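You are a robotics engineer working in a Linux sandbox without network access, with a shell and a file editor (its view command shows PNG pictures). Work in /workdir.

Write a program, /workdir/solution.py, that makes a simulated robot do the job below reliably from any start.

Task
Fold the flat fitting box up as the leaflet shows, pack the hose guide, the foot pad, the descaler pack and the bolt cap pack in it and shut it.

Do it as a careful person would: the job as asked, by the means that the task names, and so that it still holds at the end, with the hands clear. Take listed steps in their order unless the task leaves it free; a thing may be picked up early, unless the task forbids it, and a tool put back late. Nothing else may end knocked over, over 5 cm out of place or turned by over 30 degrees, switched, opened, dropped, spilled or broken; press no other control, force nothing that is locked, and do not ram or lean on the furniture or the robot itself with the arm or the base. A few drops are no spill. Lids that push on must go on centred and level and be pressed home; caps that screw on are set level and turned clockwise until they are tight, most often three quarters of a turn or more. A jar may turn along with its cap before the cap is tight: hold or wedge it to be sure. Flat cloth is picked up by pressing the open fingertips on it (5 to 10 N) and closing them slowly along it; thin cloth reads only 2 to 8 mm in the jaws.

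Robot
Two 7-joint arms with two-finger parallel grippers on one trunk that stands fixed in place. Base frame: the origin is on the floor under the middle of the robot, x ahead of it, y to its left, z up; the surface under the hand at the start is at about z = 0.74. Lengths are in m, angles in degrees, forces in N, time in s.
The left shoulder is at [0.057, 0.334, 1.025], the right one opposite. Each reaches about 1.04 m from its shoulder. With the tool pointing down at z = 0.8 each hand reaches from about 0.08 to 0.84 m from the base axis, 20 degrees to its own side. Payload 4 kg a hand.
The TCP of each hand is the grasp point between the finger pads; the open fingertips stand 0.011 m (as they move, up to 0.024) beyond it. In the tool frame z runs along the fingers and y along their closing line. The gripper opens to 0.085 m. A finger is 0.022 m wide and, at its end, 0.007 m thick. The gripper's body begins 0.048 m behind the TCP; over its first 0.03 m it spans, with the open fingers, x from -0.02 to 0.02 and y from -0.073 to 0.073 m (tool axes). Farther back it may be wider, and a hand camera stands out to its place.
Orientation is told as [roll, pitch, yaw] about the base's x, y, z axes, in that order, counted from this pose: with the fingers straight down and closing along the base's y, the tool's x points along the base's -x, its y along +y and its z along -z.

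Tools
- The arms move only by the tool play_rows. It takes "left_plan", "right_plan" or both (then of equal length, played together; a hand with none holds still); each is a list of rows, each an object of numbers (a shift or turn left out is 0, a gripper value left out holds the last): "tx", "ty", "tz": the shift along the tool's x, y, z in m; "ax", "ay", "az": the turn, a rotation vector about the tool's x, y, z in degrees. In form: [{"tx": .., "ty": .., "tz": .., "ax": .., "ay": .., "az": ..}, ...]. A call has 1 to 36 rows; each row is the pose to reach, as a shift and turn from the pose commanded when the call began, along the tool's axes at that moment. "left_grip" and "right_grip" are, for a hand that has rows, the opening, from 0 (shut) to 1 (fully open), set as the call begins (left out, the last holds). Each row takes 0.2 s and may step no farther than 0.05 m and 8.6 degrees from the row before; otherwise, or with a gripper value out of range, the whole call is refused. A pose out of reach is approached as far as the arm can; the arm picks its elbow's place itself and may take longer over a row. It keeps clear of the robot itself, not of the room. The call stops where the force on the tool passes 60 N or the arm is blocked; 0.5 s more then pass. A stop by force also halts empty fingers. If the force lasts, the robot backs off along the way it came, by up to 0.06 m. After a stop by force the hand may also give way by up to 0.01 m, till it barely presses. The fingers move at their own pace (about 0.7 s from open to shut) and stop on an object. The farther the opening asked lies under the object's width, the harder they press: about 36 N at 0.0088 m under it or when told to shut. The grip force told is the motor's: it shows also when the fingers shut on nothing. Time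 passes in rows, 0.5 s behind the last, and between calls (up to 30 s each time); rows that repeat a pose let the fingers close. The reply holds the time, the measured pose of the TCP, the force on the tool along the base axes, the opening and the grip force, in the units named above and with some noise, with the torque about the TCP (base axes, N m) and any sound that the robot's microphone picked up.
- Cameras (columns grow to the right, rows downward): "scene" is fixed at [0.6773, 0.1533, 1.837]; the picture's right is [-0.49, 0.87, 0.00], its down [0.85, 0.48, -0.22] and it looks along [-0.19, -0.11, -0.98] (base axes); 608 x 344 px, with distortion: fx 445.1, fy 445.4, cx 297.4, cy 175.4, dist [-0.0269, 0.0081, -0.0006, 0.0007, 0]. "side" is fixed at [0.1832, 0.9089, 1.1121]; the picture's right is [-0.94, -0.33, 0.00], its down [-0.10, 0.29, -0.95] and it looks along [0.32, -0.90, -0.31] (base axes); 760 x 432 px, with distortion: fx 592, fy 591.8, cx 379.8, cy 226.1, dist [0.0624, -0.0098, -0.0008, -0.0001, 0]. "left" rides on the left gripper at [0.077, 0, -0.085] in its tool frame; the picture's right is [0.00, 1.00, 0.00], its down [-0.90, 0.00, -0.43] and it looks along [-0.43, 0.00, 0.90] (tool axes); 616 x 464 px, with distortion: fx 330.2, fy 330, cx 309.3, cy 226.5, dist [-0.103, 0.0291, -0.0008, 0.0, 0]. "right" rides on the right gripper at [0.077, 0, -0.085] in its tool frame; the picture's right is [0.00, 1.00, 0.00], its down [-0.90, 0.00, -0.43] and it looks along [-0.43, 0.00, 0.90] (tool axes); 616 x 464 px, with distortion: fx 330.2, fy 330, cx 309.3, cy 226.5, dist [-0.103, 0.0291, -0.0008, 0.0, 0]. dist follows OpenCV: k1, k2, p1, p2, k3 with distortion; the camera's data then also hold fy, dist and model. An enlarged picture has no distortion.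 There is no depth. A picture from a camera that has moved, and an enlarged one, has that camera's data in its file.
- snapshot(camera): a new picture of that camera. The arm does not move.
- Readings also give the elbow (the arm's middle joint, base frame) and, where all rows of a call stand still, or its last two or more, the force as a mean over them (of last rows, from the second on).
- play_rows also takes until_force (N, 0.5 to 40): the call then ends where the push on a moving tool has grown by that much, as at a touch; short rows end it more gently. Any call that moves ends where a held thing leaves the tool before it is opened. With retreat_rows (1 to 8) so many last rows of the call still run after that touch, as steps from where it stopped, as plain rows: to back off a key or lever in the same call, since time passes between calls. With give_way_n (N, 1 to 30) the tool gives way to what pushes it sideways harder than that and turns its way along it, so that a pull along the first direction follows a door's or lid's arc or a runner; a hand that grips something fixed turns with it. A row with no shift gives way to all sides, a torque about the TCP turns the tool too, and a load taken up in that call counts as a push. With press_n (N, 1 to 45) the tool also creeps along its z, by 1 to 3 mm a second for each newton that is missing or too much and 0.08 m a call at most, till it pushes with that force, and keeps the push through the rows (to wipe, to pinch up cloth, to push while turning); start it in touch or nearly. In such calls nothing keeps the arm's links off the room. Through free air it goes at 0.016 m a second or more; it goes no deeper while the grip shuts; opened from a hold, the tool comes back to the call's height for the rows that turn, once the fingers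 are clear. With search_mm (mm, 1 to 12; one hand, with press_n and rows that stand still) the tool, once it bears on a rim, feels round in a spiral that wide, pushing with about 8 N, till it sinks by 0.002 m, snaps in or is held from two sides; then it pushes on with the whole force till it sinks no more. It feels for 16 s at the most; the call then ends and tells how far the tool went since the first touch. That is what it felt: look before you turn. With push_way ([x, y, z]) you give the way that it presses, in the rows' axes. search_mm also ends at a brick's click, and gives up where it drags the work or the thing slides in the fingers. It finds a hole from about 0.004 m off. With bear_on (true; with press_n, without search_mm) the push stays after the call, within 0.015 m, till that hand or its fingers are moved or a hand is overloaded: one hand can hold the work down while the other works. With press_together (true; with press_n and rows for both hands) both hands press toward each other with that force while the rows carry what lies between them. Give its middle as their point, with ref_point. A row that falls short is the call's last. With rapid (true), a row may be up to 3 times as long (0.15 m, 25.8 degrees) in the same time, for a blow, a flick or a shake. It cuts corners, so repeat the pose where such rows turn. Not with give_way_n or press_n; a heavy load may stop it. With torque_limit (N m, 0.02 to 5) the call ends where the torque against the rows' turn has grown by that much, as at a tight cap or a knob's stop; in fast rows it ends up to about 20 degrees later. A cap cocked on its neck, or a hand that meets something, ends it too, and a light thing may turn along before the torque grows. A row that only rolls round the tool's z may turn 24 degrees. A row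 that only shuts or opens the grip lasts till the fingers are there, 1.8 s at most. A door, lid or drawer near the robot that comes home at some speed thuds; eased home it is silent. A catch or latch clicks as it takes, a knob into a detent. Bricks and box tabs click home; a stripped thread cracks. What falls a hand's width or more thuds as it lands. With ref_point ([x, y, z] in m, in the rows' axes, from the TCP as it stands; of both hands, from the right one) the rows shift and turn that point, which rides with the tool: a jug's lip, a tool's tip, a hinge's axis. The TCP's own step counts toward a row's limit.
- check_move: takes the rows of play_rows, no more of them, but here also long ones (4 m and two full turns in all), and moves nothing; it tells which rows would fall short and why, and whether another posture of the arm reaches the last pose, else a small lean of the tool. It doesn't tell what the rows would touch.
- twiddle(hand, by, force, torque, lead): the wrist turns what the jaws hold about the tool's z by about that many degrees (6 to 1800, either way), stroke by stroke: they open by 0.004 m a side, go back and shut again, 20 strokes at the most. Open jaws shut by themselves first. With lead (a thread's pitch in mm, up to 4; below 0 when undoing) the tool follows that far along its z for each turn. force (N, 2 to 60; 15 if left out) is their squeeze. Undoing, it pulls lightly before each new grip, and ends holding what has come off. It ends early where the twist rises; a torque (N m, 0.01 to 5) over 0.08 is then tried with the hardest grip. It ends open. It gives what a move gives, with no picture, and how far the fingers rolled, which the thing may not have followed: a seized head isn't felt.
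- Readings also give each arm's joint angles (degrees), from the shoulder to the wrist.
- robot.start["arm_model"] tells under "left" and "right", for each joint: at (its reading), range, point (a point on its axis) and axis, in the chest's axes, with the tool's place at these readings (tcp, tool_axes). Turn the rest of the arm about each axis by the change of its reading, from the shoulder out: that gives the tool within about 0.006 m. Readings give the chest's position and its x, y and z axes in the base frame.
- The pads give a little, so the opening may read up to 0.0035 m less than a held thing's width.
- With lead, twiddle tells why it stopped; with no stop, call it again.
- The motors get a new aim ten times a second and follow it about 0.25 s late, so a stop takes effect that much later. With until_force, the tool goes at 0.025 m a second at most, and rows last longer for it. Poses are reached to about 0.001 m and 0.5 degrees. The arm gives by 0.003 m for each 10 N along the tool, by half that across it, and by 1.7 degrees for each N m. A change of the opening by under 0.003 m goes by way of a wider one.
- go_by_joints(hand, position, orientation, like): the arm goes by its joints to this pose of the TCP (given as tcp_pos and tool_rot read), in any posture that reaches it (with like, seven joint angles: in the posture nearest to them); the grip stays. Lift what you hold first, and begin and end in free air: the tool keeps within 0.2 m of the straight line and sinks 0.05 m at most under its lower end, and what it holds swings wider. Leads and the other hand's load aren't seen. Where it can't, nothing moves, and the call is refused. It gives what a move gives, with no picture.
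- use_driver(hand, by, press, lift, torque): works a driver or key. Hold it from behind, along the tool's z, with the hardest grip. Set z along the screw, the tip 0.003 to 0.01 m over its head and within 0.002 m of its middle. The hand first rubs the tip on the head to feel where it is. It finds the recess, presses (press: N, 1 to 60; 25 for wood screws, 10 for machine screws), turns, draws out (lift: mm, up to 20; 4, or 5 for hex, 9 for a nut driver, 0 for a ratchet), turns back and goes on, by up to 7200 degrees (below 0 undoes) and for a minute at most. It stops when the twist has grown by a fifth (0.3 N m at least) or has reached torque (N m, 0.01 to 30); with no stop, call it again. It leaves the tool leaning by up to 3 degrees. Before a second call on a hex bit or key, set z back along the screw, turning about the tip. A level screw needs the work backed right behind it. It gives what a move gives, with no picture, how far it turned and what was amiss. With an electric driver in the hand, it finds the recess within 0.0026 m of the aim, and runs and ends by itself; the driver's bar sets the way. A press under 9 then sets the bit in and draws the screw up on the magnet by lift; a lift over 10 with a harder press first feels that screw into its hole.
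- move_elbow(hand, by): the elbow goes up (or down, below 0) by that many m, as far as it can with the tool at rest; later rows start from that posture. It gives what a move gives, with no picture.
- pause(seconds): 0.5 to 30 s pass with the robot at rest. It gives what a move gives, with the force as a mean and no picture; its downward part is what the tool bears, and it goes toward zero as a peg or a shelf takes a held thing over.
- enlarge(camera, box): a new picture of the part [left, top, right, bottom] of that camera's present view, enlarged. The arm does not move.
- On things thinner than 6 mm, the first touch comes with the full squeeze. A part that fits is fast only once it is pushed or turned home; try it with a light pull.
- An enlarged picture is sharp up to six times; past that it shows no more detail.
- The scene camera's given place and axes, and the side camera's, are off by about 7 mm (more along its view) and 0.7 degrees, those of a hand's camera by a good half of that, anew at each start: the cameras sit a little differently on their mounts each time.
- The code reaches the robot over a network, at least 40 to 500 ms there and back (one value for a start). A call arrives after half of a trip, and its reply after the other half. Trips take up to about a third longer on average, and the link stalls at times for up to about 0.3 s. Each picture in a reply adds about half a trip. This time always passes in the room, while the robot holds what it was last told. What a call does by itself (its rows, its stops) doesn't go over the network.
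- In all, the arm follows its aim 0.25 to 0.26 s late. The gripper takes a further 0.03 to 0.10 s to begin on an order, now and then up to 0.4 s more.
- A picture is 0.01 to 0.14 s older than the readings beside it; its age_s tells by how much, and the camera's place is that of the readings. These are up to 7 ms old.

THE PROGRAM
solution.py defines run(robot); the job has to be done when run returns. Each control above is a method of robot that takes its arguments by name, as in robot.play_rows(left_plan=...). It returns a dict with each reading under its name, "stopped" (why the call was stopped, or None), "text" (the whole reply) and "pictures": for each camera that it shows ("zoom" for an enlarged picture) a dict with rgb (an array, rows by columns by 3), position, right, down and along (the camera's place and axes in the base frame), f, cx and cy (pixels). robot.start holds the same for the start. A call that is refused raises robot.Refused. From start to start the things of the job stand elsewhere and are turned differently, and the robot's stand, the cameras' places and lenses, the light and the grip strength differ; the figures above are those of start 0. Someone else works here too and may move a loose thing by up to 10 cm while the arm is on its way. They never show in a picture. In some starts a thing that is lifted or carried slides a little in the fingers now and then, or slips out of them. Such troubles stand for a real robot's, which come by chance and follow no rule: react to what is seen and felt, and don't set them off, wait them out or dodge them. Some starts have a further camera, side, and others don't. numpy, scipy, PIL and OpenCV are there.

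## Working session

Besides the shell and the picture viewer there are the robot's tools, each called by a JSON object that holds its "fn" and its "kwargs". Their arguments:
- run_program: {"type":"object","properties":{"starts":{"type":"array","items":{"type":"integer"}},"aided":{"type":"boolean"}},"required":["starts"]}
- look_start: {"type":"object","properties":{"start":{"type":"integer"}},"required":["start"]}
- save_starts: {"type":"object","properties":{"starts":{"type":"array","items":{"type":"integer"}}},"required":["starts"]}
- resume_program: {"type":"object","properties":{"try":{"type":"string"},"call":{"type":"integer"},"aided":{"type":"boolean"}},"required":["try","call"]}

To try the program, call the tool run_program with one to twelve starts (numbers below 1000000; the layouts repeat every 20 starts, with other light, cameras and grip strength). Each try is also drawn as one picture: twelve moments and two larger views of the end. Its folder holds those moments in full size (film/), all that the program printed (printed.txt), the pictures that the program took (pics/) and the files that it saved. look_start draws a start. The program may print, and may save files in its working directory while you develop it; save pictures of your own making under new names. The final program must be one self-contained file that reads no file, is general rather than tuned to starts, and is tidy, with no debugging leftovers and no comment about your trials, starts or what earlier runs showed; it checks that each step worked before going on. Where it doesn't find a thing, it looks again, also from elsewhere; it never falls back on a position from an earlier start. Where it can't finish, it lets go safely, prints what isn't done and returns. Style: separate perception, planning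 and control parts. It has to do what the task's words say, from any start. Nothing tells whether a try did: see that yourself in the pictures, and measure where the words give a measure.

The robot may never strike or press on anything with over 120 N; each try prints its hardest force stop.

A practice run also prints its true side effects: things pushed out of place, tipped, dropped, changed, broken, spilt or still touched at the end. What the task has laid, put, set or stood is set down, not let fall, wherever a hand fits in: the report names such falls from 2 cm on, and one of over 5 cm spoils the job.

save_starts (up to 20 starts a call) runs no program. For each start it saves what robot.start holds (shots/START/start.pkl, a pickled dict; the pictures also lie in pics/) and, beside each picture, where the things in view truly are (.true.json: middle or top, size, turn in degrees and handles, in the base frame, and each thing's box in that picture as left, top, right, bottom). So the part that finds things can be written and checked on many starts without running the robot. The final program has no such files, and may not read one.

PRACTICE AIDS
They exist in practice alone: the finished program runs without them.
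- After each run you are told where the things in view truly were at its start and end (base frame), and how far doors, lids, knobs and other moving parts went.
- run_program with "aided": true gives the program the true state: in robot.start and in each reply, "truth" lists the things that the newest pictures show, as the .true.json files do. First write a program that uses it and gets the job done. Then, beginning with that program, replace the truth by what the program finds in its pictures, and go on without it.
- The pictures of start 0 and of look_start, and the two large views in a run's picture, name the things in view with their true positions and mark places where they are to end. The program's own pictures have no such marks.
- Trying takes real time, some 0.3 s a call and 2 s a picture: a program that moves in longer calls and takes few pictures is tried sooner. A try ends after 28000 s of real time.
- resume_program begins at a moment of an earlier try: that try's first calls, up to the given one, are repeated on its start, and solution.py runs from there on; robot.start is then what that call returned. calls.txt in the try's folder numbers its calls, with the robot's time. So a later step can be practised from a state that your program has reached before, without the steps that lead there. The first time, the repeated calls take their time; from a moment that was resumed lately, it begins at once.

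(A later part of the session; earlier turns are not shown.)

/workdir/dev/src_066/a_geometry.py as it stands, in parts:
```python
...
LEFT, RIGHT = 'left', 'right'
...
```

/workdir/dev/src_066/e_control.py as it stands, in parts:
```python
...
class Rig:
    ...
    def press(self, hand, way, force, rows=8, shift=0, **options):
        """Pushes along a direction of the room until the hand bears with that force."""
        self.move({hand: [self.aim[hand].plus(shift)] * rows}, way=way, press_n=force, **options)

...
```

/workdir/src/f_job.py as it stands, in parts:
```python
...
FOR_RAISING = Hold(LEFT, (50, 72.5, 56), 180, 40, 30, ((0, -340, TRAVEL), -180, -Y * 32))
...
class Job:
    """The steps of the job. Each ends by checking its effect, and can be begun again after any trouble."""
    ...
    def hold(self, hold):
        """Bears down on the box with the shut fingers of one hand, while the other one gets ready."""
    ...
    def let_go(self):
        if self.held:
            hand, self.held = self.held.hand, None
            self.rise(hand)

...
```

```bash
cd /workdir; cat src/e_control.py; cat src/z_dev.py; cat lg3.sh sm.sh mka.sh mkf.sh; cat src/b_things.py
```

```text
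# ======================================================================== control

GIVE = 0.62     # mm that an arm gives for each newton at the fingertips
OUT_OF_REACH = 'out of reach'


class Rig:
    """Moves the arms along lists of aims and keeps track of their readings."""

    def __init__(self, robot):
        self.robot = robot
        self.tool, self.force, self.opening, self.joints, self.elbow = {}, {}, {}, {}, {}
        self.heard = ''
        self.read(robot.start)
        self.aim = {hand: Aim.of(self.tool[hand], 0, tip()) for hand in HANDS}
        self._goal, self._left_over = {}, {}
        chest = frame(np.array(robot.start['chest axes']).T, 1000 * np.array(robot.start['chest position']))
        self.shoulder = {hand: carry(chest, 1000 * np.array(robot.start['arm_model'][hand]['point'][1]))
                         for hand in HANDS}

    def read(self, reply, use_mean=True):
        for hand in HANDS:
            rotation = Rotation.from_euler('xyz', reply[f'{hand}_tool_rot'], degrees=True).as_matrix()
            self.tool[hand] = frame(rotation @ TOOL_DOWN, 1000 * np.array(reply[f'{hand}_tcp_pos']))
            mean = reply.get(f'{hand}_mean force') if use_mean else None
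            self.force[hand] = np.array(reply[f'{hand}_wrist_force'] if mean is None else mean)
            self.opening[hand] = 1000 * reply[f'{hand}_gripper_width']
            self.joints[hand] = np.array(reply[f'{hand}_joint angles'])
            self.elbow[hand] = 1000 * np.array(reply[f'{hand}_elbow'])
        self.heard += ' '.join(re.findall(r'heard:.*', reply['text']))
        return reply

    def where(self, hand, point=None):
        """The measured place of a point of the tool; by default, of the one last aimed with."""
        return carry(self.tool[hand], self.aim[hand].point if point is None else point)

    def here(self, hand):
        return Aim.of(self.tool[hand], self.aim[hand].yaw, self.aim[hand].point)

    def _unloaded(self, hand):
        """Where the tool would be without the load on it, which is where it is told to be."""
        load = self.force[hand]
        return self.here(hand).plus(-GIVE * load * (length(load) > 2))

    def pause(self, seconds):
        self.read(self.robot.pause(seconds=seconds))

    def take_posture(self, hand, aim, joints):
        orientation = Rotation.from_matrix(aim.axes @ TOOL_DOWN).as_euler('xyz', degrees=True)
        try:
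            self.read(self.robot.go_by_joints(hand=hand, position=list(aim.frame[:3, 3] / 1000),
                                              orientation=list(orientation), like=list(joints)))
        except self.robot.Refused:
            return False
        self.aim[hand] = Aim.of(self.tool[hand], aim.yaw, tip())
        return True

    def move(self, paths, step=45, grip=None, rest=0, way=None, **options):
        """Takes each hand along its aims. Tells why it stopped early, or None."""
        rows = self._rows(paths, step, rest)
        grip = grip or {}
        self._goal = {hand: aims[-1] for hand, aims in rows.items()}
        while any(rows.values()):
            done, stopped = self._play({h: r[:36] for h, r in rows.items()}, grip, way, options)
            rows, grip = {hand: aims[done:] for hand, aims in rows.items()}, {}
            if stopped:
                self._left_over = {hand: aims or self._goal[hand] for hand, aims in rows.items()}
                return stopped
        if rest and not options:
            for hand in paths:
                self._true_up(hand)
        return None

    def go(self, paths, laden=False, slack=20, **options):
        """Like move, where nothing should stop the hands. Only a laden hand has anything to lose.

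        Rows that are out of reach are skipped, but the hands must end within `slack` of their last aims.
        """
        stopped = self.move(paths, **options)
        options.pop('grip', None)
        for _ in range(4):
            if stopped and (OUT_OF_REACH in stopped and self._miss() > 20 or 'left the tool' in stopped and not laden):
                stopped = self.move(self._left_over, **options)
        if stopped and not (OUT_OF_REACH in stopped and self._miss() <= slack):
            raise Trouble(f'a move was stopped: {stopped}')

    def shortfall(self, hand, aims):
        """By how much the arm would fall short on its way along these aims."""
        plan = self._plan(hand, [eased(aim, self.shoulder[hand]) for aim in aims])
        try:
            text = self.robot.check_move(**{f'{hand}_plan': plan})['text']
        except self.robot.Refused:
            return np.inf
        return 1000 * sum(map(float, re.findall(r'short by ([\d.]+) m', text))) + ('fall short' in text)

    def press(self, hand, way, force, rows=8, shift=0, **options):
        """Pushes along a direction of the room until the hand bears with that force."""
        self.move({hand: [self.aim[hand].plus(shift)] * rows}, way=way, press_n=force, **options)

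    def relax(self, hand, rise=0):
        """Ends a push: takes the load off the hand where it is, and lifts it."""
        aim = self.aim[hand]
        self.aim[hand] = aim.plus(Z * (self._unloaded(hand).place - aim.place)[2])
        self.go({hand: self.here(hand).plus(Z * rise)}, step=20, rest=2)

    def _miss(self):
        return max(length(self.where(hand, goal.point) - goal.place) for hand, goal in self._goal.items())

    def _true_up(self, hand):
        """At rest in free air the readings tell where the arm is told to be."""
        distance, angle = gap(self.aim[hand].frame, self.tool[hand])
        if length(self.force[hand]) < 1.5 and angle > 1.0:
            self.aim[hand] = self.here(hand)
        elif length(self.force[hand]) < 1.5 and distance > 1.5:
            self.aim[hand] = self.aim[hand].plus(self.where(hand) - self.aim[hand].place)

    def _rows(self, paths, step, rest):
        """The paths cut into equally many rows for each hand, each short enough to be played."""
        paths = {hand: path if isinstance(path, list) else [path] for hand, path in paths.items()}
        legs = max(map(len, paths.values()))
        paths = {hand: [self.aim[hand]] + path + path[-1:] * (legs - len(path)) for hand, path in paths.items()}
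        rows = {hand: path[:1] for hand, path in paths.items()}
        for leg in range(legs):
            count = 1 + int(max(abs(path[leg].yaw - path[leg + 1].yaw) for path in paths.values()) / 90)
            for _ in range(20):
                cut = {hand: [eased(path[leg].toward(path[leg + 1], (k + 1) / count), self.shoulder[hand])
                              for k in range(count)] for hand, path in paths.items()}
                excess = max(max(np.divide(gap(a.frame, b.frame), (step, 8.3)))
                             for hand, aims in cut.items() for a, b in zip(rows[hand][-1:] + aims, aims))
                if excess <= 1.001:
                    break
                count = min(200, max(count + 1, int(count * excess)))
            for hand in rows:
                rows[hand] += cut[hand]
        return {hand: aims[1:] + aims[-1:] * rest for hand, aims in rows.items()}

    def _plan(self, hand, aims):
        """Aims as rows: shifts and turns from the pose that the arm is told to hold."""
        steps = [np.linalg.inv(self.aim[hand].frame) @ aim.frame for aim in aims]
        rows = [np.r_[step[:3, 3] / 1000, Rotation.from_matrix(step[:3, :3]).as_rotvec(degrees=True)] for step in steps]
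        return [dict(zip(('tx', 'ty', 'tz', 'ax', 'ay', 'az'), row.tolist())) for row in rows]

    def _play(self, rows, grip, way, options):
        """One call. Tells how many rows it has dealt with, and why it stopped early."""
        call = dict(options)
        for hand, aims in rows.items():
            call[f'{hand}_plan'] = self._plan(hand, aims)
            if hand in grip:
                call[f'{hand}_grip'] = float(np.clip(grip[hand] / OPEN, 0, 1))
            if way is not None:
                call['push_way'] = (way @ self.aim[hand].axes).tolist()
        reply = self.read(self.robot.play_rows(**call), use_mean=way is None)
        stopped = reply['stopped'] or ' '.join(re.findall(OUT_OF_REACH + '.*', reply['text'])) or None
        named = re.search(r'row (\d+)', stopped or '')
        last = min(len(aims), int(named.group(1))) if named else len(aims)
        for hand, aims in rows.items():
            before, self.aim[hand] = ([self.aim[hand]] + aims)[last - 1:last + 1]
            self._follow_up(hand, before, stopped, way)
        return last - bool(reply['stopped']), stopped

    def _follow_up(self, hand, before, stopped, way):
        """Works out the pose that the arm is now told to hold, since the next rows count from it."""
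        aim, unloaded = self.aim[hand], self._unloaded(hand)
        if stopped and "on the row's line" in stopped:
            line = aim.frame[:3, 3] - before.frame[:3, 3]
            gone = unloaded.frame[:3, 3] - before.frame[:3, 3]
            self.aim[hand] = before.toward(aim, gone @ line / (line @ line) if line @ line > 1e-3 else 1)
        elif way is not None and not stopped:
            self.aim[hand] = aim.plus(way * ((unloaded.frame - aim.frame)[:3, 3] @ way))
        elif stopped or gap(aim.frame, unloaded.frame)[0] > 12:
            self.aim[hand] = unloaded


import pickle, sys, time, os, traceback
np.set_printoptions(suppress=True, linewidth=200)
def log(*a):
    with open('log.txt', 'a') as f: f.write(' '.join(str(x) for x in a) + '\n')
def print(*a): log('PRINT', *a); sys.stdout.write(' '.join(str(x) for x in a) + '\n')
TRUE_NAMES = {'front wall': 'front', 'wall top': 'ridge', 'inner wall': 'inner', 'back wall': 'back', 'lid': 'lid', 'lid flap': 'flap'}
for _a, _b in (('right', 'near'), ('left', 'far')):
    TRUE_NAMES.update({f'{_a} side': f'{_b} side', f'{_a} lid wing': f'{_b} wing', f'{_a} front ear': f'{_b} front ear', f'{_a} back ear': f'{_b} back ear'})
SHORT = lambda n: ''.join(w[0] for w in n.split()) if ' ' in n else n
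class Spy:
    def __init__(s, robot): s.r, s.calls, s.truth, s.fresh, s.t, s.nv, s.nl = robot, 0, {}, set(), 0, 0, 0
    def __getattr__(s, k):
        f = getattr(s.r, k)
        if k in ('start', 'Refused'): return f
        def call(**a):
            s.calls += 1
            try: r = f(**a)
            except s.r.Refused as e: log(s.calls, 'REFUSED', k, e); raise
            if 't' in r: s.t = r['t']
            if k not in ('snapshot', 'enlarge'): s.fresh = set()
            else:
                for t in r.get('truth') or []:
                    n = t['name'].replace('flat fitting box ', ''); o = s.truth.get(n)
                    if o and n in (*PARTS, 'flat fitting box', 'leaflet') and length(np.subtract(o['centre'], t['centre'])) > (.0015 if n == 'leaflet' else .015): log('     MOVED', n, o['centre'], t['centre'], o['yaw'], t['yaw'])
                    s.truth[n] = t; s.fresh.add(n)
            for l in r['text'].split('\n'):
                if 'out of reach' in l or 'left_tcp_pos' in r and not re.match(r'(left|right)[_ ]|t:|chest|stops so far|.*changed by as much', l): log('     >>', l[:170])
            if k == 'check_move' and 'short' in r['text']: log('     CHECK', r['text'][:150])
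            return r
        return call
def caller(*skip):
    f = sys._getframe(2)
    while f.f_code.co_name in skip: f = f.f_back
    return f'{f.f_code.co_name}:{f.f_lineno}'
_play0 = Rig._play
def _play(s, rows, grip, way, options):
    out = _play0(s, rows, grip, way, options)
    box = JOB.box or Box((0, 0, 0), 0); o = f"{s.robot.calls} {s.robot.t:.0f}s {caller('move', 'go', 'press', 'travel', 'relax')}"
    for h in rows:
        d, a = gap(rows[h][-1].frame, s.tool[h]); lim = np.abs(s.joints[h]) > (172, 123, 172, 142, 172, 114, 172)
        o += f' | {h[0]} {np.round(box.local(s.where(h)), 1)} F{np.round(s.force[h] @ box.axes, 1)} w{s.opening[h]:.0f}'
        if length(s.force[h]) < 2.5 and (d > 6 or a > 2.5) and not options: o += f' SHORT {d:.0f} {a:.0f}'
        if lim.any() or s.joints[h][3] < 12 or s.joints[h][5] < 5: o += f' LIMIT {s.joints[h]}'
        e = box.local(s.elbow[h])
        if JOB.box and (e[1] < -640 and e[0] > -220 or s.elbow[h][2] < 1150): o += f' ELBOW {np.round(e)}'
    log(re.sub(r'\[ ', '[', re.sub(' +', ' ', o)))
    return out
Rig._play = _play
_view0 = View.__init__
def _view(s, camera, picture, place, limbs):
    _view0(s, camera, picture, place, limbs)
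    s.raw = dict({k: v for k, v in picture.items() if k != 'rgb'}, png=cv2.imencode('.png', picture['rgb'])[1])
View.__init__ = _view
def dump(tag, views, **more):
    os.makedirs('looks', exist_ok=True); n = SPY.nl; SPY.nl += 1
    V = [dict(pic=v.raw, place=v.given[:3, 3], limbs=v.limbs, error=v.camera.error, tint=v.camera.tint) for v in views]
    pickle.dump(dict(tag=tag, views=V, truth=dict(SPY.truth), **more), open(f'looks/{n:03d}.pkl', 'wb')); return n
def box_log(tag, eyes, before, box, views, loose):
    n = dump(tag, views, before=(before.centre, before.yaw, before.folds), box=(box.centre, box.yaw, box.folds), loose=list(loose))
    o = f'  LOOK {n} {tag} {np.round(box.centre, 1)} {box.yaw:.1f} ag {eyes.finder.agreement(box, views):.2f} ' + ' '.join(f'{SHORT(k)}={box.folds[k]:.0f}' for k in loose)
    b = SPY.truth.get('flat fitting box')
    if b:
        o += f" | err {np.round(box.centre - (b['centre'][0] * 1000, b['centre'][1] * 1000, 749), 1)} {wrapped(box.yaw - b['yaw'] + 180):.1f} tilt {b['tilt']} "
        o += ' '.join(f"{SHORT(m)}={SPY.truth[t]['now']:.0f}" for t, m in TRUE_NAMES.items() if t in SPY.fresh and (m in loose or abs(SPY.truth[t]['now'] - box.folds[m]) > 4))
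    log(re.sub(r'\[ ', '[', re.sub(r'(?<=\S) +', ' ', o)))
_track0, _cal0, _top0, _find0 = Eyes.track, Eyes.calibrate, TopView.__init__, TopView.find
def _track(s, box, views, loose):
    try: found = _track0(s, box, views, loose)
    except Trouble: box_log('LOST ' + caller('look'), s, box, box, views, loose); raise
    box_log(caller('look'), s, box, found, views, loose); return found
def _cal(s, box, views, height_doubt):
    try: found = _cal0(s, box, views, height_doubt)
    except Trouble: box_log('LOST calibrate', s, box, box, views, ()); raise
    box_log('calibrate', s, box, found, views, ()); return found
def _top(s, views, middle, reach, cell, *more): _top0(s, views, middle, reach, cell, *more); s.args = (views, middle, reach, cell)
def _find(s, part, *more):
    spot = _find0(s, part, *more); name = [n for n in PARTS if PARTS[n] is part][0]
    n = dump('part ' + name, s.args[0], args=s.args[1:], box=(JOB.box.centre, JOB.box.yaw, JOB.box.folds), spot=spot and tuple(spot))
    o = f'  PART {n} {name} ' + (f'{np.round(JOB.box.local(spot.centre))} {spot.yaw}' if spot else 'NONE')
    t = SPY.truth.get(name)
    if t: o += f" | true {np.round(JOB.box.local(vec(*t['centre'][:2], t['foot_top_z'][0]) * 1000))} {t['yaw']} tilt {t['tilt']}"
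    log(re.sub(r'\[ ', '[', re.sub(r'(?<=\S) +', ' ', o))); return spot
Eyes.track, Eyes.calibrate, TopView.__init__, TopView.find = _track, _cal, _top, _find
_patch0 = TopView.patch
def _patch(s, part, box, others):
    place = _patch0(s, part, box, others); name = [n for n in PARTS if PARTS[n] is part][0]
    n = dump('stray ' + name, s.args[0], args=s.args[1:], box=(box.centre, box.yaw, box.folds), others=others)
    log(f'  STRAY {n} {name}', None if place is None else np.round(box.local(place))); return place
TopView.patch = _patch
class Out(pickle.Pickler):
    def persistent_id(s, o):
        if o is SPY: return 'SPY'
        if isinstance(o, Hold): return [n for n, v in globals().items() if v is o][0]
        if isinstance(o, type) and globals().get(o.__name__) is o: return o.__name__
class In(pickle.Unpickler):
    def persistent_load(s, n): return globals()[n]
Rig.reaches = Rig.shortfall
RESUME = os.path.exists('/workdir/resume.txt') and open('/workdir/resume.txt').read().split()
def run(robot):
    global JOB, SPY
    SPY = Spy(robot); first = 0; resumed = RESUME and robot.start.get('t', 1) > 0
    if resumed:
        JOB, SPY.calls, SPY.t = In(open(f'/workdir/runs/{RESUME[0]}/state_{RESUME[1]}.pkl', 'rb')).load(); first = int(RESUME[1])
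    else: JOB = Job(SPY)
    JOB.reach = Reach(JOB.rig.shoulder, JOB.rig.shortfall)
    if os.path.exists('/workdir/hack.py'): exec(open('/workdir/hack.py').read(), globals())
    for k, step in list(enumerate(JOB.steps()))[first:]:
        if k:
            with open(f'state_{k}.pkl', 'wb') as f: Out(f).dump((JOB, SPY.calls, SPY.t))
        log(f'=== step {k} {step[0]} after call {SPY.calls}')
        try:
            if not JOB.attempt(*step): print('NOT DONE', step[0]); break
        except Exception: log(traceback.format_exc()); raise
        if resumed and len(RESUME) > 2 and k >= int(RESUME[2]): break
    else: print('DONE')
#!/bin/bash
# lg3.sh run from_step to_step [width]
sed -n "/^=== step $2 /,/^=== step $(($3+1)) /p" /workdir/runs/$1/log.txt | cut -c1-${4:-170}
#!/bin/bash
# sm.sh runprefix : troubles and notable lines
for d in /workdir/runs/$1*; do echo "## $(basename $d) $(grep -oE '^[0-9]+ [0-9]+s' $d/log.txt | tail -1)"; grep -E "PRINT|MOVED|LOST|NONE|REFUSED|Error|${2:-xxxx}" $d/log.txt | cut -c1-200; done
#!/bin/bash
cd /workdir/src; cat a_geometry.py b_things.py c_perception.py d_planning.py e_control.py f_job.py z_dev.py > ../solution.py; python3 -m py_compile ../solution.py
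#!/bin/bash
cd /workdir/src; cat a_geometry.py b_things.py c_perception.py d_planning.py e_control.py f_job.py > ../solution.py; python3 -m py_compile ../solution.py

# ======================================================================== the things of the job

CARD = 3.0
FAR, NEAR = 1, -1
END = {FAR: 'far', NEAR: 'near'}

Panel = namedtuple('Panel', 'parent hinge out reach outline')


def _panels():
    """The blank's panels as they lie flat, each after the panel that it hangs on."""
    def mirrored(half):
        return half + [(-u, v) for u, v in reversed(half)]

    def panel(parent, hinge, out, reach, outline):
        return Panel(parent, vec(*hinge, CARD / 2), out, reach, np.array(outline, float))

    panels = {
        'floor': panel(None, (0, 0), Y, 0, mirrored([(89, -81.5), (89, 81.5)])),
        'front': panel('floor', (0, 81.5), Y, 53, mirrored([(90, 81.5), (90, 134.5)])),
        'ridge': panel('front', (0, 134.5), Y, 6.9, mirrored([(88, 134.5), (88, 141.4)])),
        'inner': panel('ridge', (0, 141.4), Y, 50.1, mirrored(
            [(86, 141.4), (83, 191.5), (65, 191.5), (65, 194.5), (31, 194.5), (31, 191.5)])),
        'back': panel('floor', (0, -81.5), -Y, 53.1, mirrored([(89, -81.5), (89, -134.6)])),
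        'lid': panel('back', (0, -134.6), -Y, 153, mirrored([(85, -134.6), (85, -287.6)])),
        'flap': panel('lid', (0, -287.6), -Y, 45.4, mirrored([(80, -287.6), (68, -333)])),
    }
    side = [(89, -79), (142, -79), (142, 79), (89, 79)]
    ear = [(91.5, 78), (140, 78), (140, 118), (130, 138), (91.5, 138)]
    wing = [(84.5, -142), (93.5, -143.6), (101.5, -149.6), (111.5, -159.6), (120.5, -174.6),
            (129.5, -191), (129.5, -264), (84.5, -281)]
    for su, end in END.items():
        panels[f'{end} side'] = panel('floor', (su * 89, 0), su * X, 53, [(su * u, v) for u, v in side])
        panels[f'{end} wing'] = panel('lid', (su * 84.5, 0), su * X, 45, [(su * u, v) for u, v in wing])
        for sv, which in ((1, 'front'), (-1, 'back')):
            panels[f'{end} {which} ear'] = panel(f'{end} side', (0, sv * 78), sv * Y, 60,
                                                 [(su * u, sv * v) for u, v in ear])
    return panels


PANELS = _panels()


class Box:
    """Where the box stands and how far each of its panels is folded."""

    def __init__(self, centre, yaw, folds=None):
        self.centre, self.yaw = np.array(centre, float), float(yaw)
        self.folds = dict(folds or dict.fromkeys(PANELS, 0.0))
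        self.axes = turn(Z * self.yaw)

    def world(self, points):
        return self.centre + np.asarray(points, float) @ self.axes.T

    def local(self, points):
        return (points - self.centre) @ self.axes

    def aim(self, place, yaw, lean=(0, 0), point=None):
        return Aim(self.world(place), self.yaw + yaw, self.axes @ vec(*lean[:2], 0), point)

    def folded(self, folds):
        return Box(self.centre, self.yaw, {**self.folds, **folds})

    def frames(self):
        """For each panel, the frame that takes it from the flat blank to its place in the room."""
        frames = {None: frame(self.axes, self.centre)}
        for name, panel in PANELS.items():
            axis = vec(panel.out[1], -panel.out[0], 0)
            frames[name] = frames[panel.parent] @ turn_about(panel.hinge, axis * self.folds[name])
        return np.array([frames[name] for name in PANELS])

    def rim(self, spacing=15):
        """Points of the room along the edges of all panels."""
        return np.vstack([carry(panel_frame, rim_of(panel.outline, spacing)[0] + Z * CARD / 2)
                          for panel_frame, panel in zip(self.frames(), PANELS.values())])

    def surrounds(self, points):
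        return np.all(np.abs(self.local(points)[..., :2]) < (89, 81), axis=-1)

    def under(self, point):
        """The place under a point on the box's floor or on the board."""
        return self.world((*self.local(point)[:2], CARD if self.surrounds(point) else 0))


PART_HEIGHT = 17.0

# A part is gripped at `grip`, across its `width`, along the direction `across` of its own frame.
# It looks the same when turned by `period`, and can be pressed on at `top`.
Part = namedtuple('Part', 'colour outline period grip across width slot top', defaults=[vec(0, 0, 0)])
Spot = namedtuple('Spot', 'centre yaw')


def _arc(radius, first, last, count, centre_y=0.0):
    return [(radius * cos(a), centre_y + radius * sin(a)) for a in np.linspace(first, last, count)]


def _oblong(long, wide):
    return np.array([(long, -wide), (long, wide), (-long, wide), (-long, -wide)]) / 2


def _horseshoe():
    foot = [(-31, -20.5), (-32.6, -20.5), (-32.6, -25.5), (-19.2, -25.5), (-19.2, -20.5), (-20.6, -20.5)]
    return np.array(_arc(31, 0, 180, 10, -5.5) + foot + _arc(20.6, 180, 0, 10, -5.5)
                    + [(-x, y) for x, y in reversed(foot)])


PARTS = {
    'hose guide': Part('grey', _horseshoe(), 360, vec(0, -5.5, 0), 0, 62, (27, 30), vec(0, 20, 0)),
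    'foot pad': Part('black', np.array(_arc(23.5, 0, 345, 24)), 1, vec(0, 0, 0), None, 47, (32, -34)),
    'descaler pack': Part('green', _oblong(66, 42), 180, vec(0, 0, 0), 90, 42, (-37, -32)),
    'bolt cap pack': Part('blue', _oblong(52, 38), 180, vec(0, 0, 0), 90, 38, (-39, 34)),
}


def placed(part, spot):
    """Points along the top edge of a part that lies at a spot."""
    return spot.centre + rim_of(part.outline, 4)[0] @ turn(Z * spot.yaw).T + Z * PART_HEIGHT
```

```bash
cd /workdir; ls runs/073_start181; cat runs/073_start181/printed.txt; grep -n "click" runs/073_start181/calls.txt | head; wc -l runs/073_start181/calls.txt; sed -n 150,260p runs/073_start181/calls.txt | cut -c1-200
```

```text
calls.txt
film
film.png
pics
printed.txt
solution.py
The box is folded, packed and shut.
418 runs/073_start181/calls.txt
150 209.4 s play_rows
151 209.4 s snapshot
152 209.5 s snapshot
153 209.6 s enlarge
154 216.7 s play_rows
155 218.1 s play_rows
156 219.4 s play_rows
157 221.4 s play_rows
158 224.4 s play_rows
159 226.3 s play_rows
160 228.9 s play_rows
161 229.0 s snapshot
162 229.1 s snapshot
163 229.2 s enlarge
164 232.0 s play_rows
165 235.8 s play_rows
166 238.3 s pause
167 240.5 s play_rows
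168 240.6 s snapshot
169 240.7 s snapshot
170 240.8 s enlarge
171 246.1 s play_rows
172 249.5 s play_rows
173 251.1 s play_rows
174 252.6 s play_rows
175 254.0 s play_rows
176 255.9 s play_rows
177 257.7 s play_rows
178 259.8 s play_rows
179 261.4 s play_rows
180 263.3 s play_rows
181 266.1 s play_rows
182 267.9 s play_rows
183 269.1 s play_rows
184 270.4 s play_rows
185 272.2 s play_rows
186 273.9 s play_rows
187 275.7 s play_rows
188 277.3 s play_rows
189 278.3 s play_rows
190 280.2 s play_rows
191 282.0 s play_rows
192 283.9 s play_rows
193 284.0 s snapshot
194 284.1 s snapshot
195 284.2 s enlarge
196 288.5 s play_rows
197 288.6 s snapshot
198 288.7 s snapshot
199 288.8 s enlarge
200 291.0 s play_rows
201 293.2 s play_rows
202 294.8 s play_rows
203 294.8 s snapshot
204 294.9 s snapshot
205 295.1 s enlarge
206 296.1 s play_rows
207 297.4 s play_rows
208 298.8 s play_rows
209 300.8 s play_rows
210 303.7 s play_rows
211 305.7 s play_rows
212 308.1 s play_rows
213 308.1 s snapshot
214 308.3 s snapshot
215 308.4 s enlarge
216 309.2 s check_move
217 309.3 s check_move
218 309.3 s check_move
219 309.4 s check_move
220 309.4 s check_move
221 309.5 s check_move
222 310.9 s play_rows
223 315.1 s play_rows
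224 316.1 s play_rows
225 317.0 s play_rows
226 321.6 s pause
227 323.2 s play_rows
228 324.6 s play_rows
229 324.6 s snapshot
230 324.7 s snapshot
231 324.8 s enlarge
232 327.5 s play_rows
233 328.9 s play_rows
234 330.2 s play_rows
235 332.2 s play_rows
236 335.2 s play_rows
237 337.1 s play_rows
238 339.5 s play_rows
239 339.6 s snapshot
240 339.7 s snapshot
241 339.8 s enlarge
242 340.9 s check_move
243 341.0 s check_move
244 341.1 s check_move
245 341.1 s check_move
246 341.2 s check_move
247 341.2 s check_move
248 342.8 s play_rows
249 347.0 s play_rows
250 348.0 s play_rows
251 348.9 s play_rows
252 353.5 s pause
253 355.2 s play_rows
254 356.6 s play_rows
255 356.7 s snapshot
256 356.8 s snapshot
257 356.9 s enlarge
258 361.8 s play_rows
259 363.1 s play_rows
260 364.5 s play_rows
```

```bash
cd /workdir; for d in runs/070_* runs/071_* runs/072_*; do [ -f $d/log.txt ] || continue; echo "## $d"; sed -n '/^=== step 7 /,/^=== step 8 /p' $d/log.txt | grep -E "press_tabs_home|heard|LOOK.*roll_front" | tail -n 12 | grep -E "heard|LOOK|F\[[^]]* (3[5-9]|4[0-9])\.[0-9]?\]" | cut -c1-190; sed -n '/^=== step 11 /,/^=== step 12 /p' $d/log.txt | grep -E " hold:" | tail -n 2 | cut -c1-190;  sed -n '/^=== step 16 /,$p' $d/log.txt | grep -E " hold:" | tail -n 2 | cut -c1-190; done
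```

```text
## runs/070_start171
     >> heard: click, click
  LOOK 5 roll_front:1482 [436.8 205.7 749.3] -2.2 ag 1.00 front=88 | err [0.8 0.7 0.3] -0.2 tilt 0 front=90 ridge=80 inner=99
## runs/071_start165
     >> heard: click, click
189 317s press_tabs_home:1514 | r [-49.5 84.1 57.6] F[-7.6 -10.9 38.8] w0
  LOOK 22 roll_front:1482 [511.2 106.2 749.3] -5.5 ag 1.00 front=89 | err [1.2 1.2 0.3] -0.5 tilt 0 front=90 ridge=85 inner=94
292 460s hold:1336 | l [49.3 69.9 57. ] F[-0.2 -0. 30.1] w0
  LOOK 32 hold:1337 [512.5 108.2 749.3] -5.6 ag 0.99 | err [1.5 0.2 0.3] 0.4 tilt 0 ridge=84 inner=95
394 633s hold:1336 | l [51.4 71.3 56.7] F[-0.1 -0.7 29.8] w0
  LOOK 47 hold:1337 [507.6 110.9 749.3] -6.6 ag 0.96 | err [0.6 0.9 0.3] -0.6 tilt 0 
## runs/071_start166
     >> heard: click, click
  LOOK 22 roll_front:1482 [451.3 159.9 749.5] 4.2 ag 0.98 front=88 | err [-0.7 0.9 0.5] 0.2 tilt 0 front=90
290 463s hold:1336 | l [51.5 71.3 56.3] F[2.8 -0.6 29.7] w0
  LOOK 32 hold:1337 [452.3 163.1 749.5] 4.0 ag 0.98 | err [0.3 1.1 0.5] -0.0 tilt 0 
408 655s hold:1336 | l [50.4 71.4 56.2] F[1.3 -0.9 29. ] w0
  LOOK 50 hold:1337 [451.6 164.4 749.5] 4.2 ag 0.95 | err [0.6 1.4 0.5] 0.2 tilt 0 
## runs/071_start168
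     >> heard: click, click
198 382s press_tabs_home:1514 | r [-50.8 78. 57.1] F[-1.7 -3.5 41.8] w0
  LOOK 22 roll_front:1482 [487.3 -53.9 749.4] 4.7 ag 1.00 front=89 | err [0.3 0.1 0.4] -0.3 tilt 0 front=90
302 548s hold:1336 | l [49.7 72. 56.3] F[1. -1.2 31. ] w0
  LOOK 32 hold:1337 [490.1 -54.7 749.4] 4.5 ag 0.98 | err [-0.9 -0.7 0.4] -0.5 tilt 0 fbe=92
403 736s hold:1336 | l [48.8 71.2 56.2] F[-0.1 -0.5 30.2] w0
  LOOK 47 hold:1337 [486.5 -52.4 749.4] 4.6 ag 0.96 | err [-0.5 -0.4 0.4] -0.4 tilt 0 inner=86 fbe=92
## runs/071_start170
     >> heard: click, click
188 292s press_tabs_home:1514 | r [-50.7 78.6 57.2] F[-1. -4.7 40.8] w0
  LOOK 22 roll_front:1482 [455.3 211.8 749.5] -2.2 ag 0.99 front=89 | err [1.3 -0.2 0.5] -0.2 tilt 0 front=90 ridge=84 inner=96
291 418s hold:1336 | l [51.2 71.1 56.2] F[-0.5 -0.4 29.7] w0
  LOOK 32 hold:1337 [456.4 214.3 749.5] -2.2 ag 0.96 | err [1.4 -0.7 0.5] -0.2 tilt 0 
448 640s hold:1336 | l [50.1 71.5 56.3] F[1.9 0.3 29.3] w0
  LOOK 56 hold:1337 [456. 214.5 749.5] -1.1 ag 0.92 | err [2. 0.5 0.5] -0.1 tilt 0 
## runs/071_start172
     >> heard: click, click
188 339s press_tabs_home:1514 | r [-50.8 77. 56.7] F[-2.8 -4.6 40.3] w0
  LOOK 22 roll_front:1482 [571.4 71.5 749.5] -2.8 ag 0.99 front=88 | err [-0.6 -0.5 0.5] 0.2 tilt 0 front=90
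291 497s hold:1336 | l [50.7 71.7 56.1] F[2.1 -0.4 28.5] w0
  LOOK 32 hold:1337 [573.9 72.9 749.5] -3.1 ag 1.00 | err [-0.1 -1.1 0.5] -0.1 tilt 0 
393 680s hold:1336 | l [49.1 71.4 56.7] F[0.3 0.3 28.1] w0
  LOOK 47 hold:1337 [567.4 74.1 749.5] -2.9 ag 0.90 | err [-0.6 0.1 0.5] 0.1 tilt 0 
## runs/071_start173
     >> heard: click, click
188 286s press_tabs_home:1514 | r [-50.7 78. 57.2] F[-2.9 -4.5 39.8] w0
  LOOK 22 roll_front:1482 [441.6 47.5 749.3] 1.5 ag 0.98 front=88 | err [-0.4 -0.5 0.3] -0.5 tilt 0 front=90
291 416s hold:1336 | l [50.4 71.5 56.5] F[-0.8 -0.7 30.1] w0
  LOOK 32 hold:1337 [441.5 49.7 749.3] 1.6 ag 1.00 | err [0.5 -0.3 0.3] -0.4 tilt 0 
393 569s hold:1336 | l [50. 72.3 56.2] F[-1.1 -0.1 29.6] w0
  LOOK 47 hold:1337 [442.1 50.8 749.3] 2.2 ag 0.90 | err [-0.9 -0.2 0.3] 0.2 tilt 0 
## runs/072_start174
     >> heard: click, click
189 309s press_tabs_home:1514 | r [-51. 77.8 56.8] F[-2.9 -3.7 40.8] w0
  LOOK 22 roll_front:1482 [495.2 76.5 749.5] 2.0 ag 0.98 front=86 | err [0.2 -0.5 0.5] 0.0 tilt 0 front=90
292 449s hold:1336 | l [49.1 72.2 56.3] F[0.5 -0.4 29.3] w0
  LOOK 32 hold:1337 [496.8 78.8 749.5] 1.8 ag 0.93 | err [0.8 -0.2 0.5] -0.2 tilt 0 
394 611s hold:1336 | l [50.3 71.3 56. ] F[0.3 -0.2 31.6] w0
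  LOOK 47 hold:1337 [494.2 80.6 749.5] 2.4 ag 0.97 | err [1.2 0.6 0.5] -0.6 tilt 0 
## runs/072_start175
     >> heard: click, click
188 304s press_tabs_home:1514 | r [-49.7 79.3 47.4] F[-2.1 -6.7 40.6] w0
  LOOK 22 roll_front:1482 [425.2 170.7 749.5] 3.6 ag 1.00 front=92 | err [0.2 2.7 0.5] -0.4 tilt 0 front=90
291 437s hold:1336 | l [48. 72.3 56.4] F[0.9 -0.8 30.7] w0
  LOOK 32 hold:1337 [425.5 171.7 749.5] 3.7 ag 0.98 | err [1.5 1.7 0.5] -0.3 tilt 0 
434 651s hold:1336 | l [51.6 70.8 56.2] F[0.1 -1.6 31.2] w0
  LOOK 54 hold:1337 [424. 172.4 749.5] 4.6 ag 0.96 | err [2. 1.4 0.5] -0.4 tilt 0 flap=58
## runs/072_start176
     >> heard: click, click
187 329s press_tabs_home:1514 | r [-51.1 73.6 54.4] F[-0.6 -4. 39.8] w0
  LOOK 22 roll_front:1482 [432.1 68.7 749.4] 2.0 ag 0.92 front=89 | err [-0.9 0.7 0.4] -0.0 tilt 0 front=90 inner=86
291 486s hold:1336 | l [50.9 73.1 56.3] F[1.3 0.1 29.6] w0
  LOOK 32 hold:1337 [435.3 70.7 749.4] 1.7 ag 0.98 | err [1.3 -0.3 0.4] -0.3 tilt 0 ridge=94
429 724s hold:1336 | l [50.9 72.4 56.3] F[0.9 0.4 30.4] w0
  LOOK 53 hold:1337 [433.4 73.1 749.4] 2.0 ag 0.96 | err [1.4 1.1 0.4] -0.0 tilt 0 
## runs/072_start177
     >> heard: click, click
189 317s press_tabs_home:1514 | r [-51.8 73.8 54.7] F[-1.7 -5.1 39.8] w0
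  LOOK 22 roll_front:1482 [488.5 23.4 749.4] -0.3 ag 0.99 front=89 | err [0.5 0.4 0.4] -0.3 tilt 0 front=90
292 462s hold:1336 | l [49.3 73.3 56.2] F[0.9 -0.3 30.7] w0
  LOOK 32 hold:1337 [491. 25.8 749.4] -0.4 ag 0.98 | err [1. 0.8 0.4] -0.4 tilt 0 
394 632s hold:1336 | l [49.5 70.5 56.3] F[-1. 1.2 28.9] w0
  LOOK 47 hold:1337 [488.7 28.2 749.4] 0.7 ag 0.97 | err [1.7 1.2 0.4] -0.3 tilt 0 
## runs/072_start178
     >> heard: click, click
189 317s press_tabs_home:1514 | r [-50.8 75.9 54.5] F[-2.1 -4.9 41.1] w0
  LOOK 22 roll_front:1482 [440.2 63.1 749.4] 4.1 ag 0.98 front=88 | err [-0.8 -0.9 0.4] 0.1 tilt 0 front=90 inner=86
292 461s hold:1336 | l [51. 73.9 56.2] F[0. 0.4 30.4] w0
  LOOK 32 hold:1337 [442.3 65.8 749.4] 3.9 ag 0.97 | err [-0.7 -0.2 0.4] -0.1 tilt 0 
392 629s hold:1336 | l [48.8 69.7 56.7] F[-1.1 0.2 30.2] w0
  LOOK 47 hold:1337 [440.2 67.4 749.4] 3.7 ag 0.94 | err [-0.8 -0.6 0.4] -0.3 tilt 0 
## runs/072_start179
     >> heard: click, click
190 282s press_tabs_home:1514 | r [-51.4 78.4 56. ] F[-3.2 -3.5 40.7] w0
  LOOK 22 roll_front:1482 [463.4 124.7 750.2] 1.3 ag 0.97 front=89 | err [-0.6 -0.3 1.2] 0.3 tilt 0 front=90
293 408s hold:1336 | l [49.3 70.7 55.6] F[-1.1 0.7 30. ] w0
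  LOOK 32 hold:1337 [465.4 126.6 750.2] 0.9 ag 0.98 | err [1.4 -0.4 1.2] -0.1 tilt 0 
395 558s hold:1336 | l [50. 70.5 55.8] F[-0.2 0.5 30.3] w0
  LOOK 47 hold:1337 [462.3 128.2 750.2] 1.0 ag 0.97 | err [1.3 0.2 1.2] -0.0 tilt 0 
```

```bash
cd /workdir; ls hack.py resume.txt 2>/dev/null; ./mka.sh; md5sum solution.py; ./lg3.sh 071_start165 7 7 200 | tail -n 32
```

```text
436f3a1463649c977a9f62756da962d7  solution.py
167 274s raise_front:1467 | l [52.1 142.7 124. ] F[-0.2 -0.1 -0. ] w0
  LOOK 21 raise_front:1469 [512.5 104.6 749.3] -5.1 ag 0.92 front=43 inner=41 | err [1.5 0.6 0.3] -0.1 tilt 0 inner=32
171 280s pinch_front:1493 | l [51.1 157. 126.2] F[0.1 0. 0.2] w44
172 284s pinch_front:1494 | l [52. 86.5 43. ] F[0.4 0.8 3.1] w44
     >> stopped in row 5 (left hand): the held thing left the tool; the commanded pose is now the measured one
173 286s pinch_front:1498 | l [51.3 63.4 42.9] F[-0.4 2.1 5.6] w39
     >> stopped in row 3 (left hand): the held thing left the tool; the commanded pose is now the measured one
174 287s pinch_front:1498 | l [51. 66.5 42.7] F[-1. -0.3 2.5] w37
175 289s pinch_front:1498 | l [51.2 65.3 39.6] F[-0.4 -0.2 3.3] w36
176 290s pinch_front:1498 | l [51.4 69.8 31. ] F[-0. -1.5 3.1] w29
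177 292s pinch_front:1498 | l [51.6 71. 27.5] F[-2.4 -3. 7.3] w24
178 294s pinch_front:1498 | l [51.7 75.1 24.3] F[-2. -3.4 7.3] w16
179 296s pinch_front:1498 | l [51.7 78.2 23.6] F[1. -2.5 0.3] w9
180 298s press_tabs_home:1504 | l [51.9 78.3 23.1] F[-7.1 0.1 21.1] w9
181 300s rise:1349 | r [-0.5 -35.3 20.1] F[-0.1 0.1 0.3] w0
182 302s rise:1350 | r [-1.7 -32.7 121.2] F[-0.2 0.9 -0.1] w0
183 304s press_tabs_home:1508 | r [-51.2 77.1 69.4] F[0.1 0.3 -0.7] w0
184 306s press_tabs_home:1510 | r [-50.3 77.3 60.2] F[-1.9 -4. 13.8] w0
185 308s press_tabs_home:1511 | l [53.4 80.6 22.6] F[1.4 -1. 0. ] w9
186 309s press_tabs_home:1512 | l [53.7 81.2 24.1] F[0.8 1.4 0.8] w10
187 311s press_tabs_home:1514 | r [-50.1 78.9 59.7] F[-3.4 -5.1 24.1] w0
     >> heard: click, click
     >> stopped in row 6 (left hand): the held thing left the tool; the commanded pose is now the measured one
188 314s press_tabs_home:1514 | r [-50.6 78.9 58.9] F[-0.7 -1.5 1.7] w0
189 317s press_tabs_home:1514 | r [-49.5 84.1 57.6] F[-7.6 -10.9 38.8] w0
190 319s rise:1349 | r [-49.2 83.9 72.6] F[-0.1 0.1 0.2] w0
191 320s rise:1350 | r [-47.8 85.2 124.9] F[0.2 -0.4 -0.2] w0
192 322s press_tabs_home:1518 | l [51.2 78.6 23.8] F[-0.1 -0.1 0.3] w10
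193 324s press_tabs_home:1519 | l [51.4 78.6 23.9] F[0.1 0.2 -0.1] w30
194 326s press_tabs_home:1521 | l [53.3 75.7 127.5] F[-0.1 -0.2 0.3] w30 | r [-80.2 -120. 123.4] F[-0.3 -0.8 0.4] w0
  LOOK 22 roll_front:1482 [511.2 106.2 749.3] -5.5 ag 1.00 front=89 | err [1.2 1.2 0.3] -0.5 tilt 0 front=90 ridge=85 inner=94
=== step 8 fold the far wing after call 197
```

{"fn": "run_program", "kwargs": {"starts": [181], "aided": true}}

```text
start 181: the program ran to its end; ended at 593 s after 427 calls; force stops 0; side effects: none; picture: runs/074_start181/film.png
truly, at the start (base frame, m): flat fitting box middle [0.55, 0.099, 0.75], turned -180.0 degrees; hose guide middle [0.502, 0.372, 0.757], turned 31.0 degrees; flat fitting box inside top [0.55, 0.098, 0.752], turned -180.0 degrees; foot pad middle [0.685, 0.345, 0.757], turned -55.0 degrees; descaler pack middle [0.648, -0.285, 0.757], turned -137.0 degrees; bolt cap pack middle [0.471, -0.371, 0.757], turned -15.0 degrees; flat fitting box wall top middle [0.549, 0.237, 0.75], turned to -0.0 degrees (shut 90.0, open 0.0); flat fitting box right front ear middle [0.434, 0.207, 0.75], turned to -0.0 degrees (shut 90.0, open 0.0); flat fitting box inner wall middle [0.549, 0.267, 0.75], turned to -0.0 degrees (shut 90.0, open 0.0); flat fitting box front wall middle [0.549, 0.208, 0.75], turned to -0.0 degrees (shut 90.0, open 0.0); flat fitting box right lid wing middle [0.445, -0.115, 0.75], turned to 0.0 degrees (shut 90.0, open 0.0); flat fitting box lid middle [0.55, -0.112, 0.75], turned to 0.0 degrees (shut 90.0, open 0.0); flat fitting box right side middle [0.434, 0.099, 0.75], turned to -0.0 degrees (shut 90.0, open 0.0); flat fitting box lid flap middle [0.55, -0.21, 0.75], turned to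 0.0 degrees (shut 90.0, open 0.0); flat fitting box right back ear middle [0.434, -0.008, 0.75], turned to 0.0 degrees (shut 90.0, open 0.0); flat fitting box left front ear middle [0.665, 0.207, 0.75], turned to -0.0 degrees (shut 90.0, open 0.0)
truly, at the end (base frame, m): flat fitting box middle [0.553, 0.105, 0.75], turned -179.0 degrees; hose guide middle [0.585, 0.134, 0.76], turned 0.0 degrees; flat fitting box inside top [0.553, 0.104, 0.752], turned -179.0 degrees; foot pad middle [0.587, 0.076, 0.76], turned -70.0 degrees; descaler pack middle [0.519, 0.074, 0.76], turned -90.0 degrees; bolt cap pack middle [0.516, 0.141, 0.76], turned -90.0 degrees; flat fitting box wall top middle [0.552, 0.184, 0.803], turned to 90.8 degrees (shut 90.0, open 0.0); flat fitting box back wall middle [0.554, 0.023, 0.777], turned to 87.6 degrees (shut 90.0, open 0.0); flat fitting box front wall middle [0.552, 0.187, 0.777], turned to 89.5 degrees (shut 90.0, open 0.0); flat fitting box lid flap middle [0.552, 0.176, 0.783], turned to 87.7 degrees (shut 90.0, open 0.0); flat fitting box inner wall middle [0.552, 0.18, 0.777], turned to 88.5 degrees (shut 90.0, open 0.0); flat fitting box left back ear middle [0.614, 0.028, 0.777], turned to 89.5 degrees (shut 90.0, open 0.0); flat fitting box right back ear middle [0.494, 0.026, 0.777], turned to 89.5 degrees (shut 90.0, open 0.0); flat fitting box left front ear middle [0.612, 0.184, 0.777], turned to 89.6 degrees (shut 90.0, open 0.0); flat fitting box right front ear middle [0.492, 0.183, 0.777], turned to 89.6 degrees (shut 90.0, open 0.0); flat fitting box lid middle [0.553, 0.098, 0.804], turned to 91.9 degrees (shut 90.0, open 0.0)
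truly, parts that move: flat fitting box wall top turns from 90 (shut) to 0 (open) degrees: -0 at the start, -0 to 92.1 on the way, 90.8 at the end; flat fitting box right front ear turns from 90 (shut) to 0 (open) degrees: -0 at the start, -76.6 to 147 on the way, 89.6 at the end; flat fitting box inner wall turns from 90 (shut) to 0 (open) degrees: -0 at the start, -0 to 128.1 on the way, 88.5 at the end; flat fitting box front wall turns from 90 (shut) to 0 (open) degrees: -0 at the start, -0.2 to 90.5 on the way, 89.5 at the end; flat fitting box right lid wing turns from 90 (shut) to 0 (open) degrees: 0 at the start, 0 to 153.8 on the way, 88.3 at the end; flat fitting box lid turns from 90 (shut) to 0 (open) degrees: 0 at the start, -0.8 to 91.9 on the way, 91.9 at the end; flat fitting box right side turns from 90 (shut) to 0 (open) degrees: -0 at the start, -0 to 160.4 on the way, 89.4 at the end; flat fitting box lid flap turns from 90 (shut) to 0 (open) degrees: 0 at the start, 0 to 106.3 on the way, 87.7 at the end
DONE
```

```bash
cd /workdir; md5sum solution.py; ./lg3.sh 074_start181 7 7 200 | tail -n 26; sed -n '/^=== step 11 /,/^=== step 12 /p' runs/074_start181/log.txt | grep -E " hold:" | cut -c1-190;  sed -n '/^=== step 16 /,$p' runs/074_start181/log.txt | grep -E " hold:" | cut -c1-190; grep "=== step" runs/071_start165/log.txt runs/074_start181/log.txt | grep -E "step (7|8|11) "
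```

```text
436f3a1463649c977a9f62756da962d7  solution.py
180 263s rise:1349 | r [-0.9 -32.9 17.2] F[0.2 0.3 0.6] w0
181 264s rise:1350 | r [-1.1 -31. 122.8] F[0.1 -0.3 -0.4] w0
182 267s press_tabs_home:1508 | r [-52.5 74.5 70.7] F[0.1 -0. -0.4] w0
183 268s press_tabs_home:1510 | r [-52.2 75.4 60.1] F[-4.1 -3.3 14.9] w0
184 270s press_tabs_home:1511 | l [54.2 78.8 22.2] F[1.9 -0.5 -0.1] w9
185 272s press_tabs_home:1512 | l [53.2 79.4 22.9] F[1.6 0.8 0.1] w9
186 273s press_tabs_home:1514 | r [-51.5 76.5 59.7] F[-4.7 -6. 24.2] w0
187 275s press_tabs_home:1514 | r [-51.5 76.3 59.7] F[-1.9 -3.1 32.4] w0
188 277s press_tabs_home:1514 | r [-51.6 76.5 59.4] F[-3. -4. 40.8] w0
189 278s rise:1349 | r [-48.9 77.4 67.1] F[-0.1 0. 0.2] w0 SHORT 11 0
190 280s rise:1350 | r [-49.3 77.1 124.9] F[0.4 0.1 0.2] w0
191 282s press_tabs_home:1508 | r [-55.9 75.9 70.9] F[0.2 0.1 -0.5] w0
192 284s press_tabs_home:1510 | r [-56. 77.3 60.3] F[-3.9 -4.5 15. ] w0
193 285s press_tabs_home:1511 | l [53.3 77.9 23. ] F[0.9 0.9 1.7] w9
194 286s press_tabs_home:1512 | l [51.9 77.6 22.1] F[-0.2 0.7 0.7] w10
     >> heard: click, click
195 288s press_tabs_home:1514 | r [-55.3 77. 58.3] F[-3.8 -5.2 24.9] w0
196 290s press_tabs_home:1514 | r [-55.2 76.7 58.1] F[-2.3 -5.6 32.7] w0
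197 292s press_tabs_home:1514 | r [-55.2 76.6 57.1] F[-3. -5. 40.1] w0
198 293s rise:1349 | r [-54.1 77.8 65.6] F[0.2 -0.2 0.2] w0 SHORT 10 0
199 295s rise:1350 | r [-56.6 77.8 122.7] F[0.8 -0.9 0.2] w0
200 296s press_tabs_home:1518 | l [53.6 77.2 22.2] F[0. 0.1 0.2] w10
201 298s press_tabs_home:1519 | l [53.7 77.2 21.7] F[-0.1 -0.2 -0. ] w30
202 300s press_tabs_home:1521 | l [54.6 77.1 127.5] F[-0.5 0.1 0.3] w30 | r [-81.8 -124.4 125.9] F[0. -0.6 0.4] w0
  LOOK 22 roll_front:1482 [553.8 104.4 749.4] 0.5 ag 0.99 front=93 | err [0.8 2.4 0.4] -0.5 tilt 0 front=90
=== step 8 fold the far wing after call 205
294 410s hold:1329 | l [47.4 76.9 124.1] F[0. 0.2 0.1] w0 | r [-0.9 -340.2 122.1] F[-0. -0.1 -0.3] w0
  LOOK 31 hold:1330 [556. 105.9 749.4] 0.3 ag 1.00 | err [2. 0.9 0.4] 0.3 tilt 0 
298 412s hold:1333 | l [51.1 70.1 66. ] F[0.1 -0.2 0. ] w0
299 414s hold:1335 | l [51. 68.9 56.9] F[-7.1 3.4 30.5] w0
300 415s hold:1336 | l [51.1 69. 56.9] F[-1.2 0.5 29.1] w0
  LOOK 32 hold:1337 [555.7 106. 749.4] 0.4 ag 0.98 | err [1.7 1. 0.4] 0.4 tilt 0 
395 553s hold:1329 | l [48. 70.3 127.2] F[-0.1 0.1 0.2] w0 | r [-32.6 -380.1 189.8] F[-0.1 -0.7 0. ] w45
  LOOK 46 hold:1330 [554.7 105.9 749.4] 0.3 ag 0.95 | err [1.7 0.9 0.4] -0.7 tilt 0 
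399 555s hold:1333 | l [51. 73.9 65.1] F[-0.1 -0.3 -0.3] w0
400 557s hold:1335 | l [50.7 73. 56.4] F[-7.1 3.2 29.7] w0
401 559s hold:1336 | l [50.8 73.1 56.5] F[-0.7 -1.2 29.3] w0
  LOOK 47 hold:1337 [554.3 106.3 749.4] 0.3 ag 0.97 | err [1.3 1.3 0.4] -0.7 tilt 0 
runs/071_start165/log.txt:=== step 7 roll the front wall after call 153
runs/071_start165/log.txt:=== step 8 fold the far wing after call 197
runs/071_start165/log.txt:=== step 11 raise the lid after call 283
runs/074_start181/log.txt:=== step 7 roll the front wall after call 154
runs/074_start181/log.txt:=== step 8 fold the far wing after call 205
runs/074_start181/log.txt:=== step 11 raise the lid after call 291
```

```bash
cd /workdir; cat > hack.py <<'EOF'
def truth_ridge(tag):
    SPY.snapshot(camera='scene'); SPY.snapshot(camera='left')
    log('   RIDGE', tag, {TRUE_NAMES[k]: SPY.truth[k]['now'] for k in ('wall top', 'inner wall', 'front wall', 'right side', 'left side', 'right front ear', 'left front ear') if k in SPY.fresh})
def _steps(s):
    def trial():
        rig = s.rig
        truth_ridge('before')
        s.hold(FOR_RAISING); truth_ridge('held 30')
        rig.press(LEFT, -Z, 42, shift=0.6 * rig.force[LEFT] * (1, 1, 0), bear_on=True); truth_ridge('42')
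        rig.press(LEFT, -Z, 45, shift=0.6 * rig.force[LEFT] * (1, 1, 0), bear_on=True); truth_ridge('45')
        s.let_go(); truth_ridge('let go')
        s.hold(FOR_RAISING._replace(place=(0, 71, 56), force=42)); truth_ridge('middle 42')
        s.let_go(); truth_ridge('let go')
    return [None] * 8 + [('trial', trial, ())]
Job.steps = _steps
EOF
echo "071_start165 8 8" > resume.txt; grep -c . runs/070_start171/calls.txt; grep "=== step" runs/070_start171/log.txt; ls runs/070_start171
```

```text
226
=== step 7 roll the front wall after call 154
calls.txt
film
film.png
log.txt
looks
pics
printed.txt
solution.py
state_7.pkl
```

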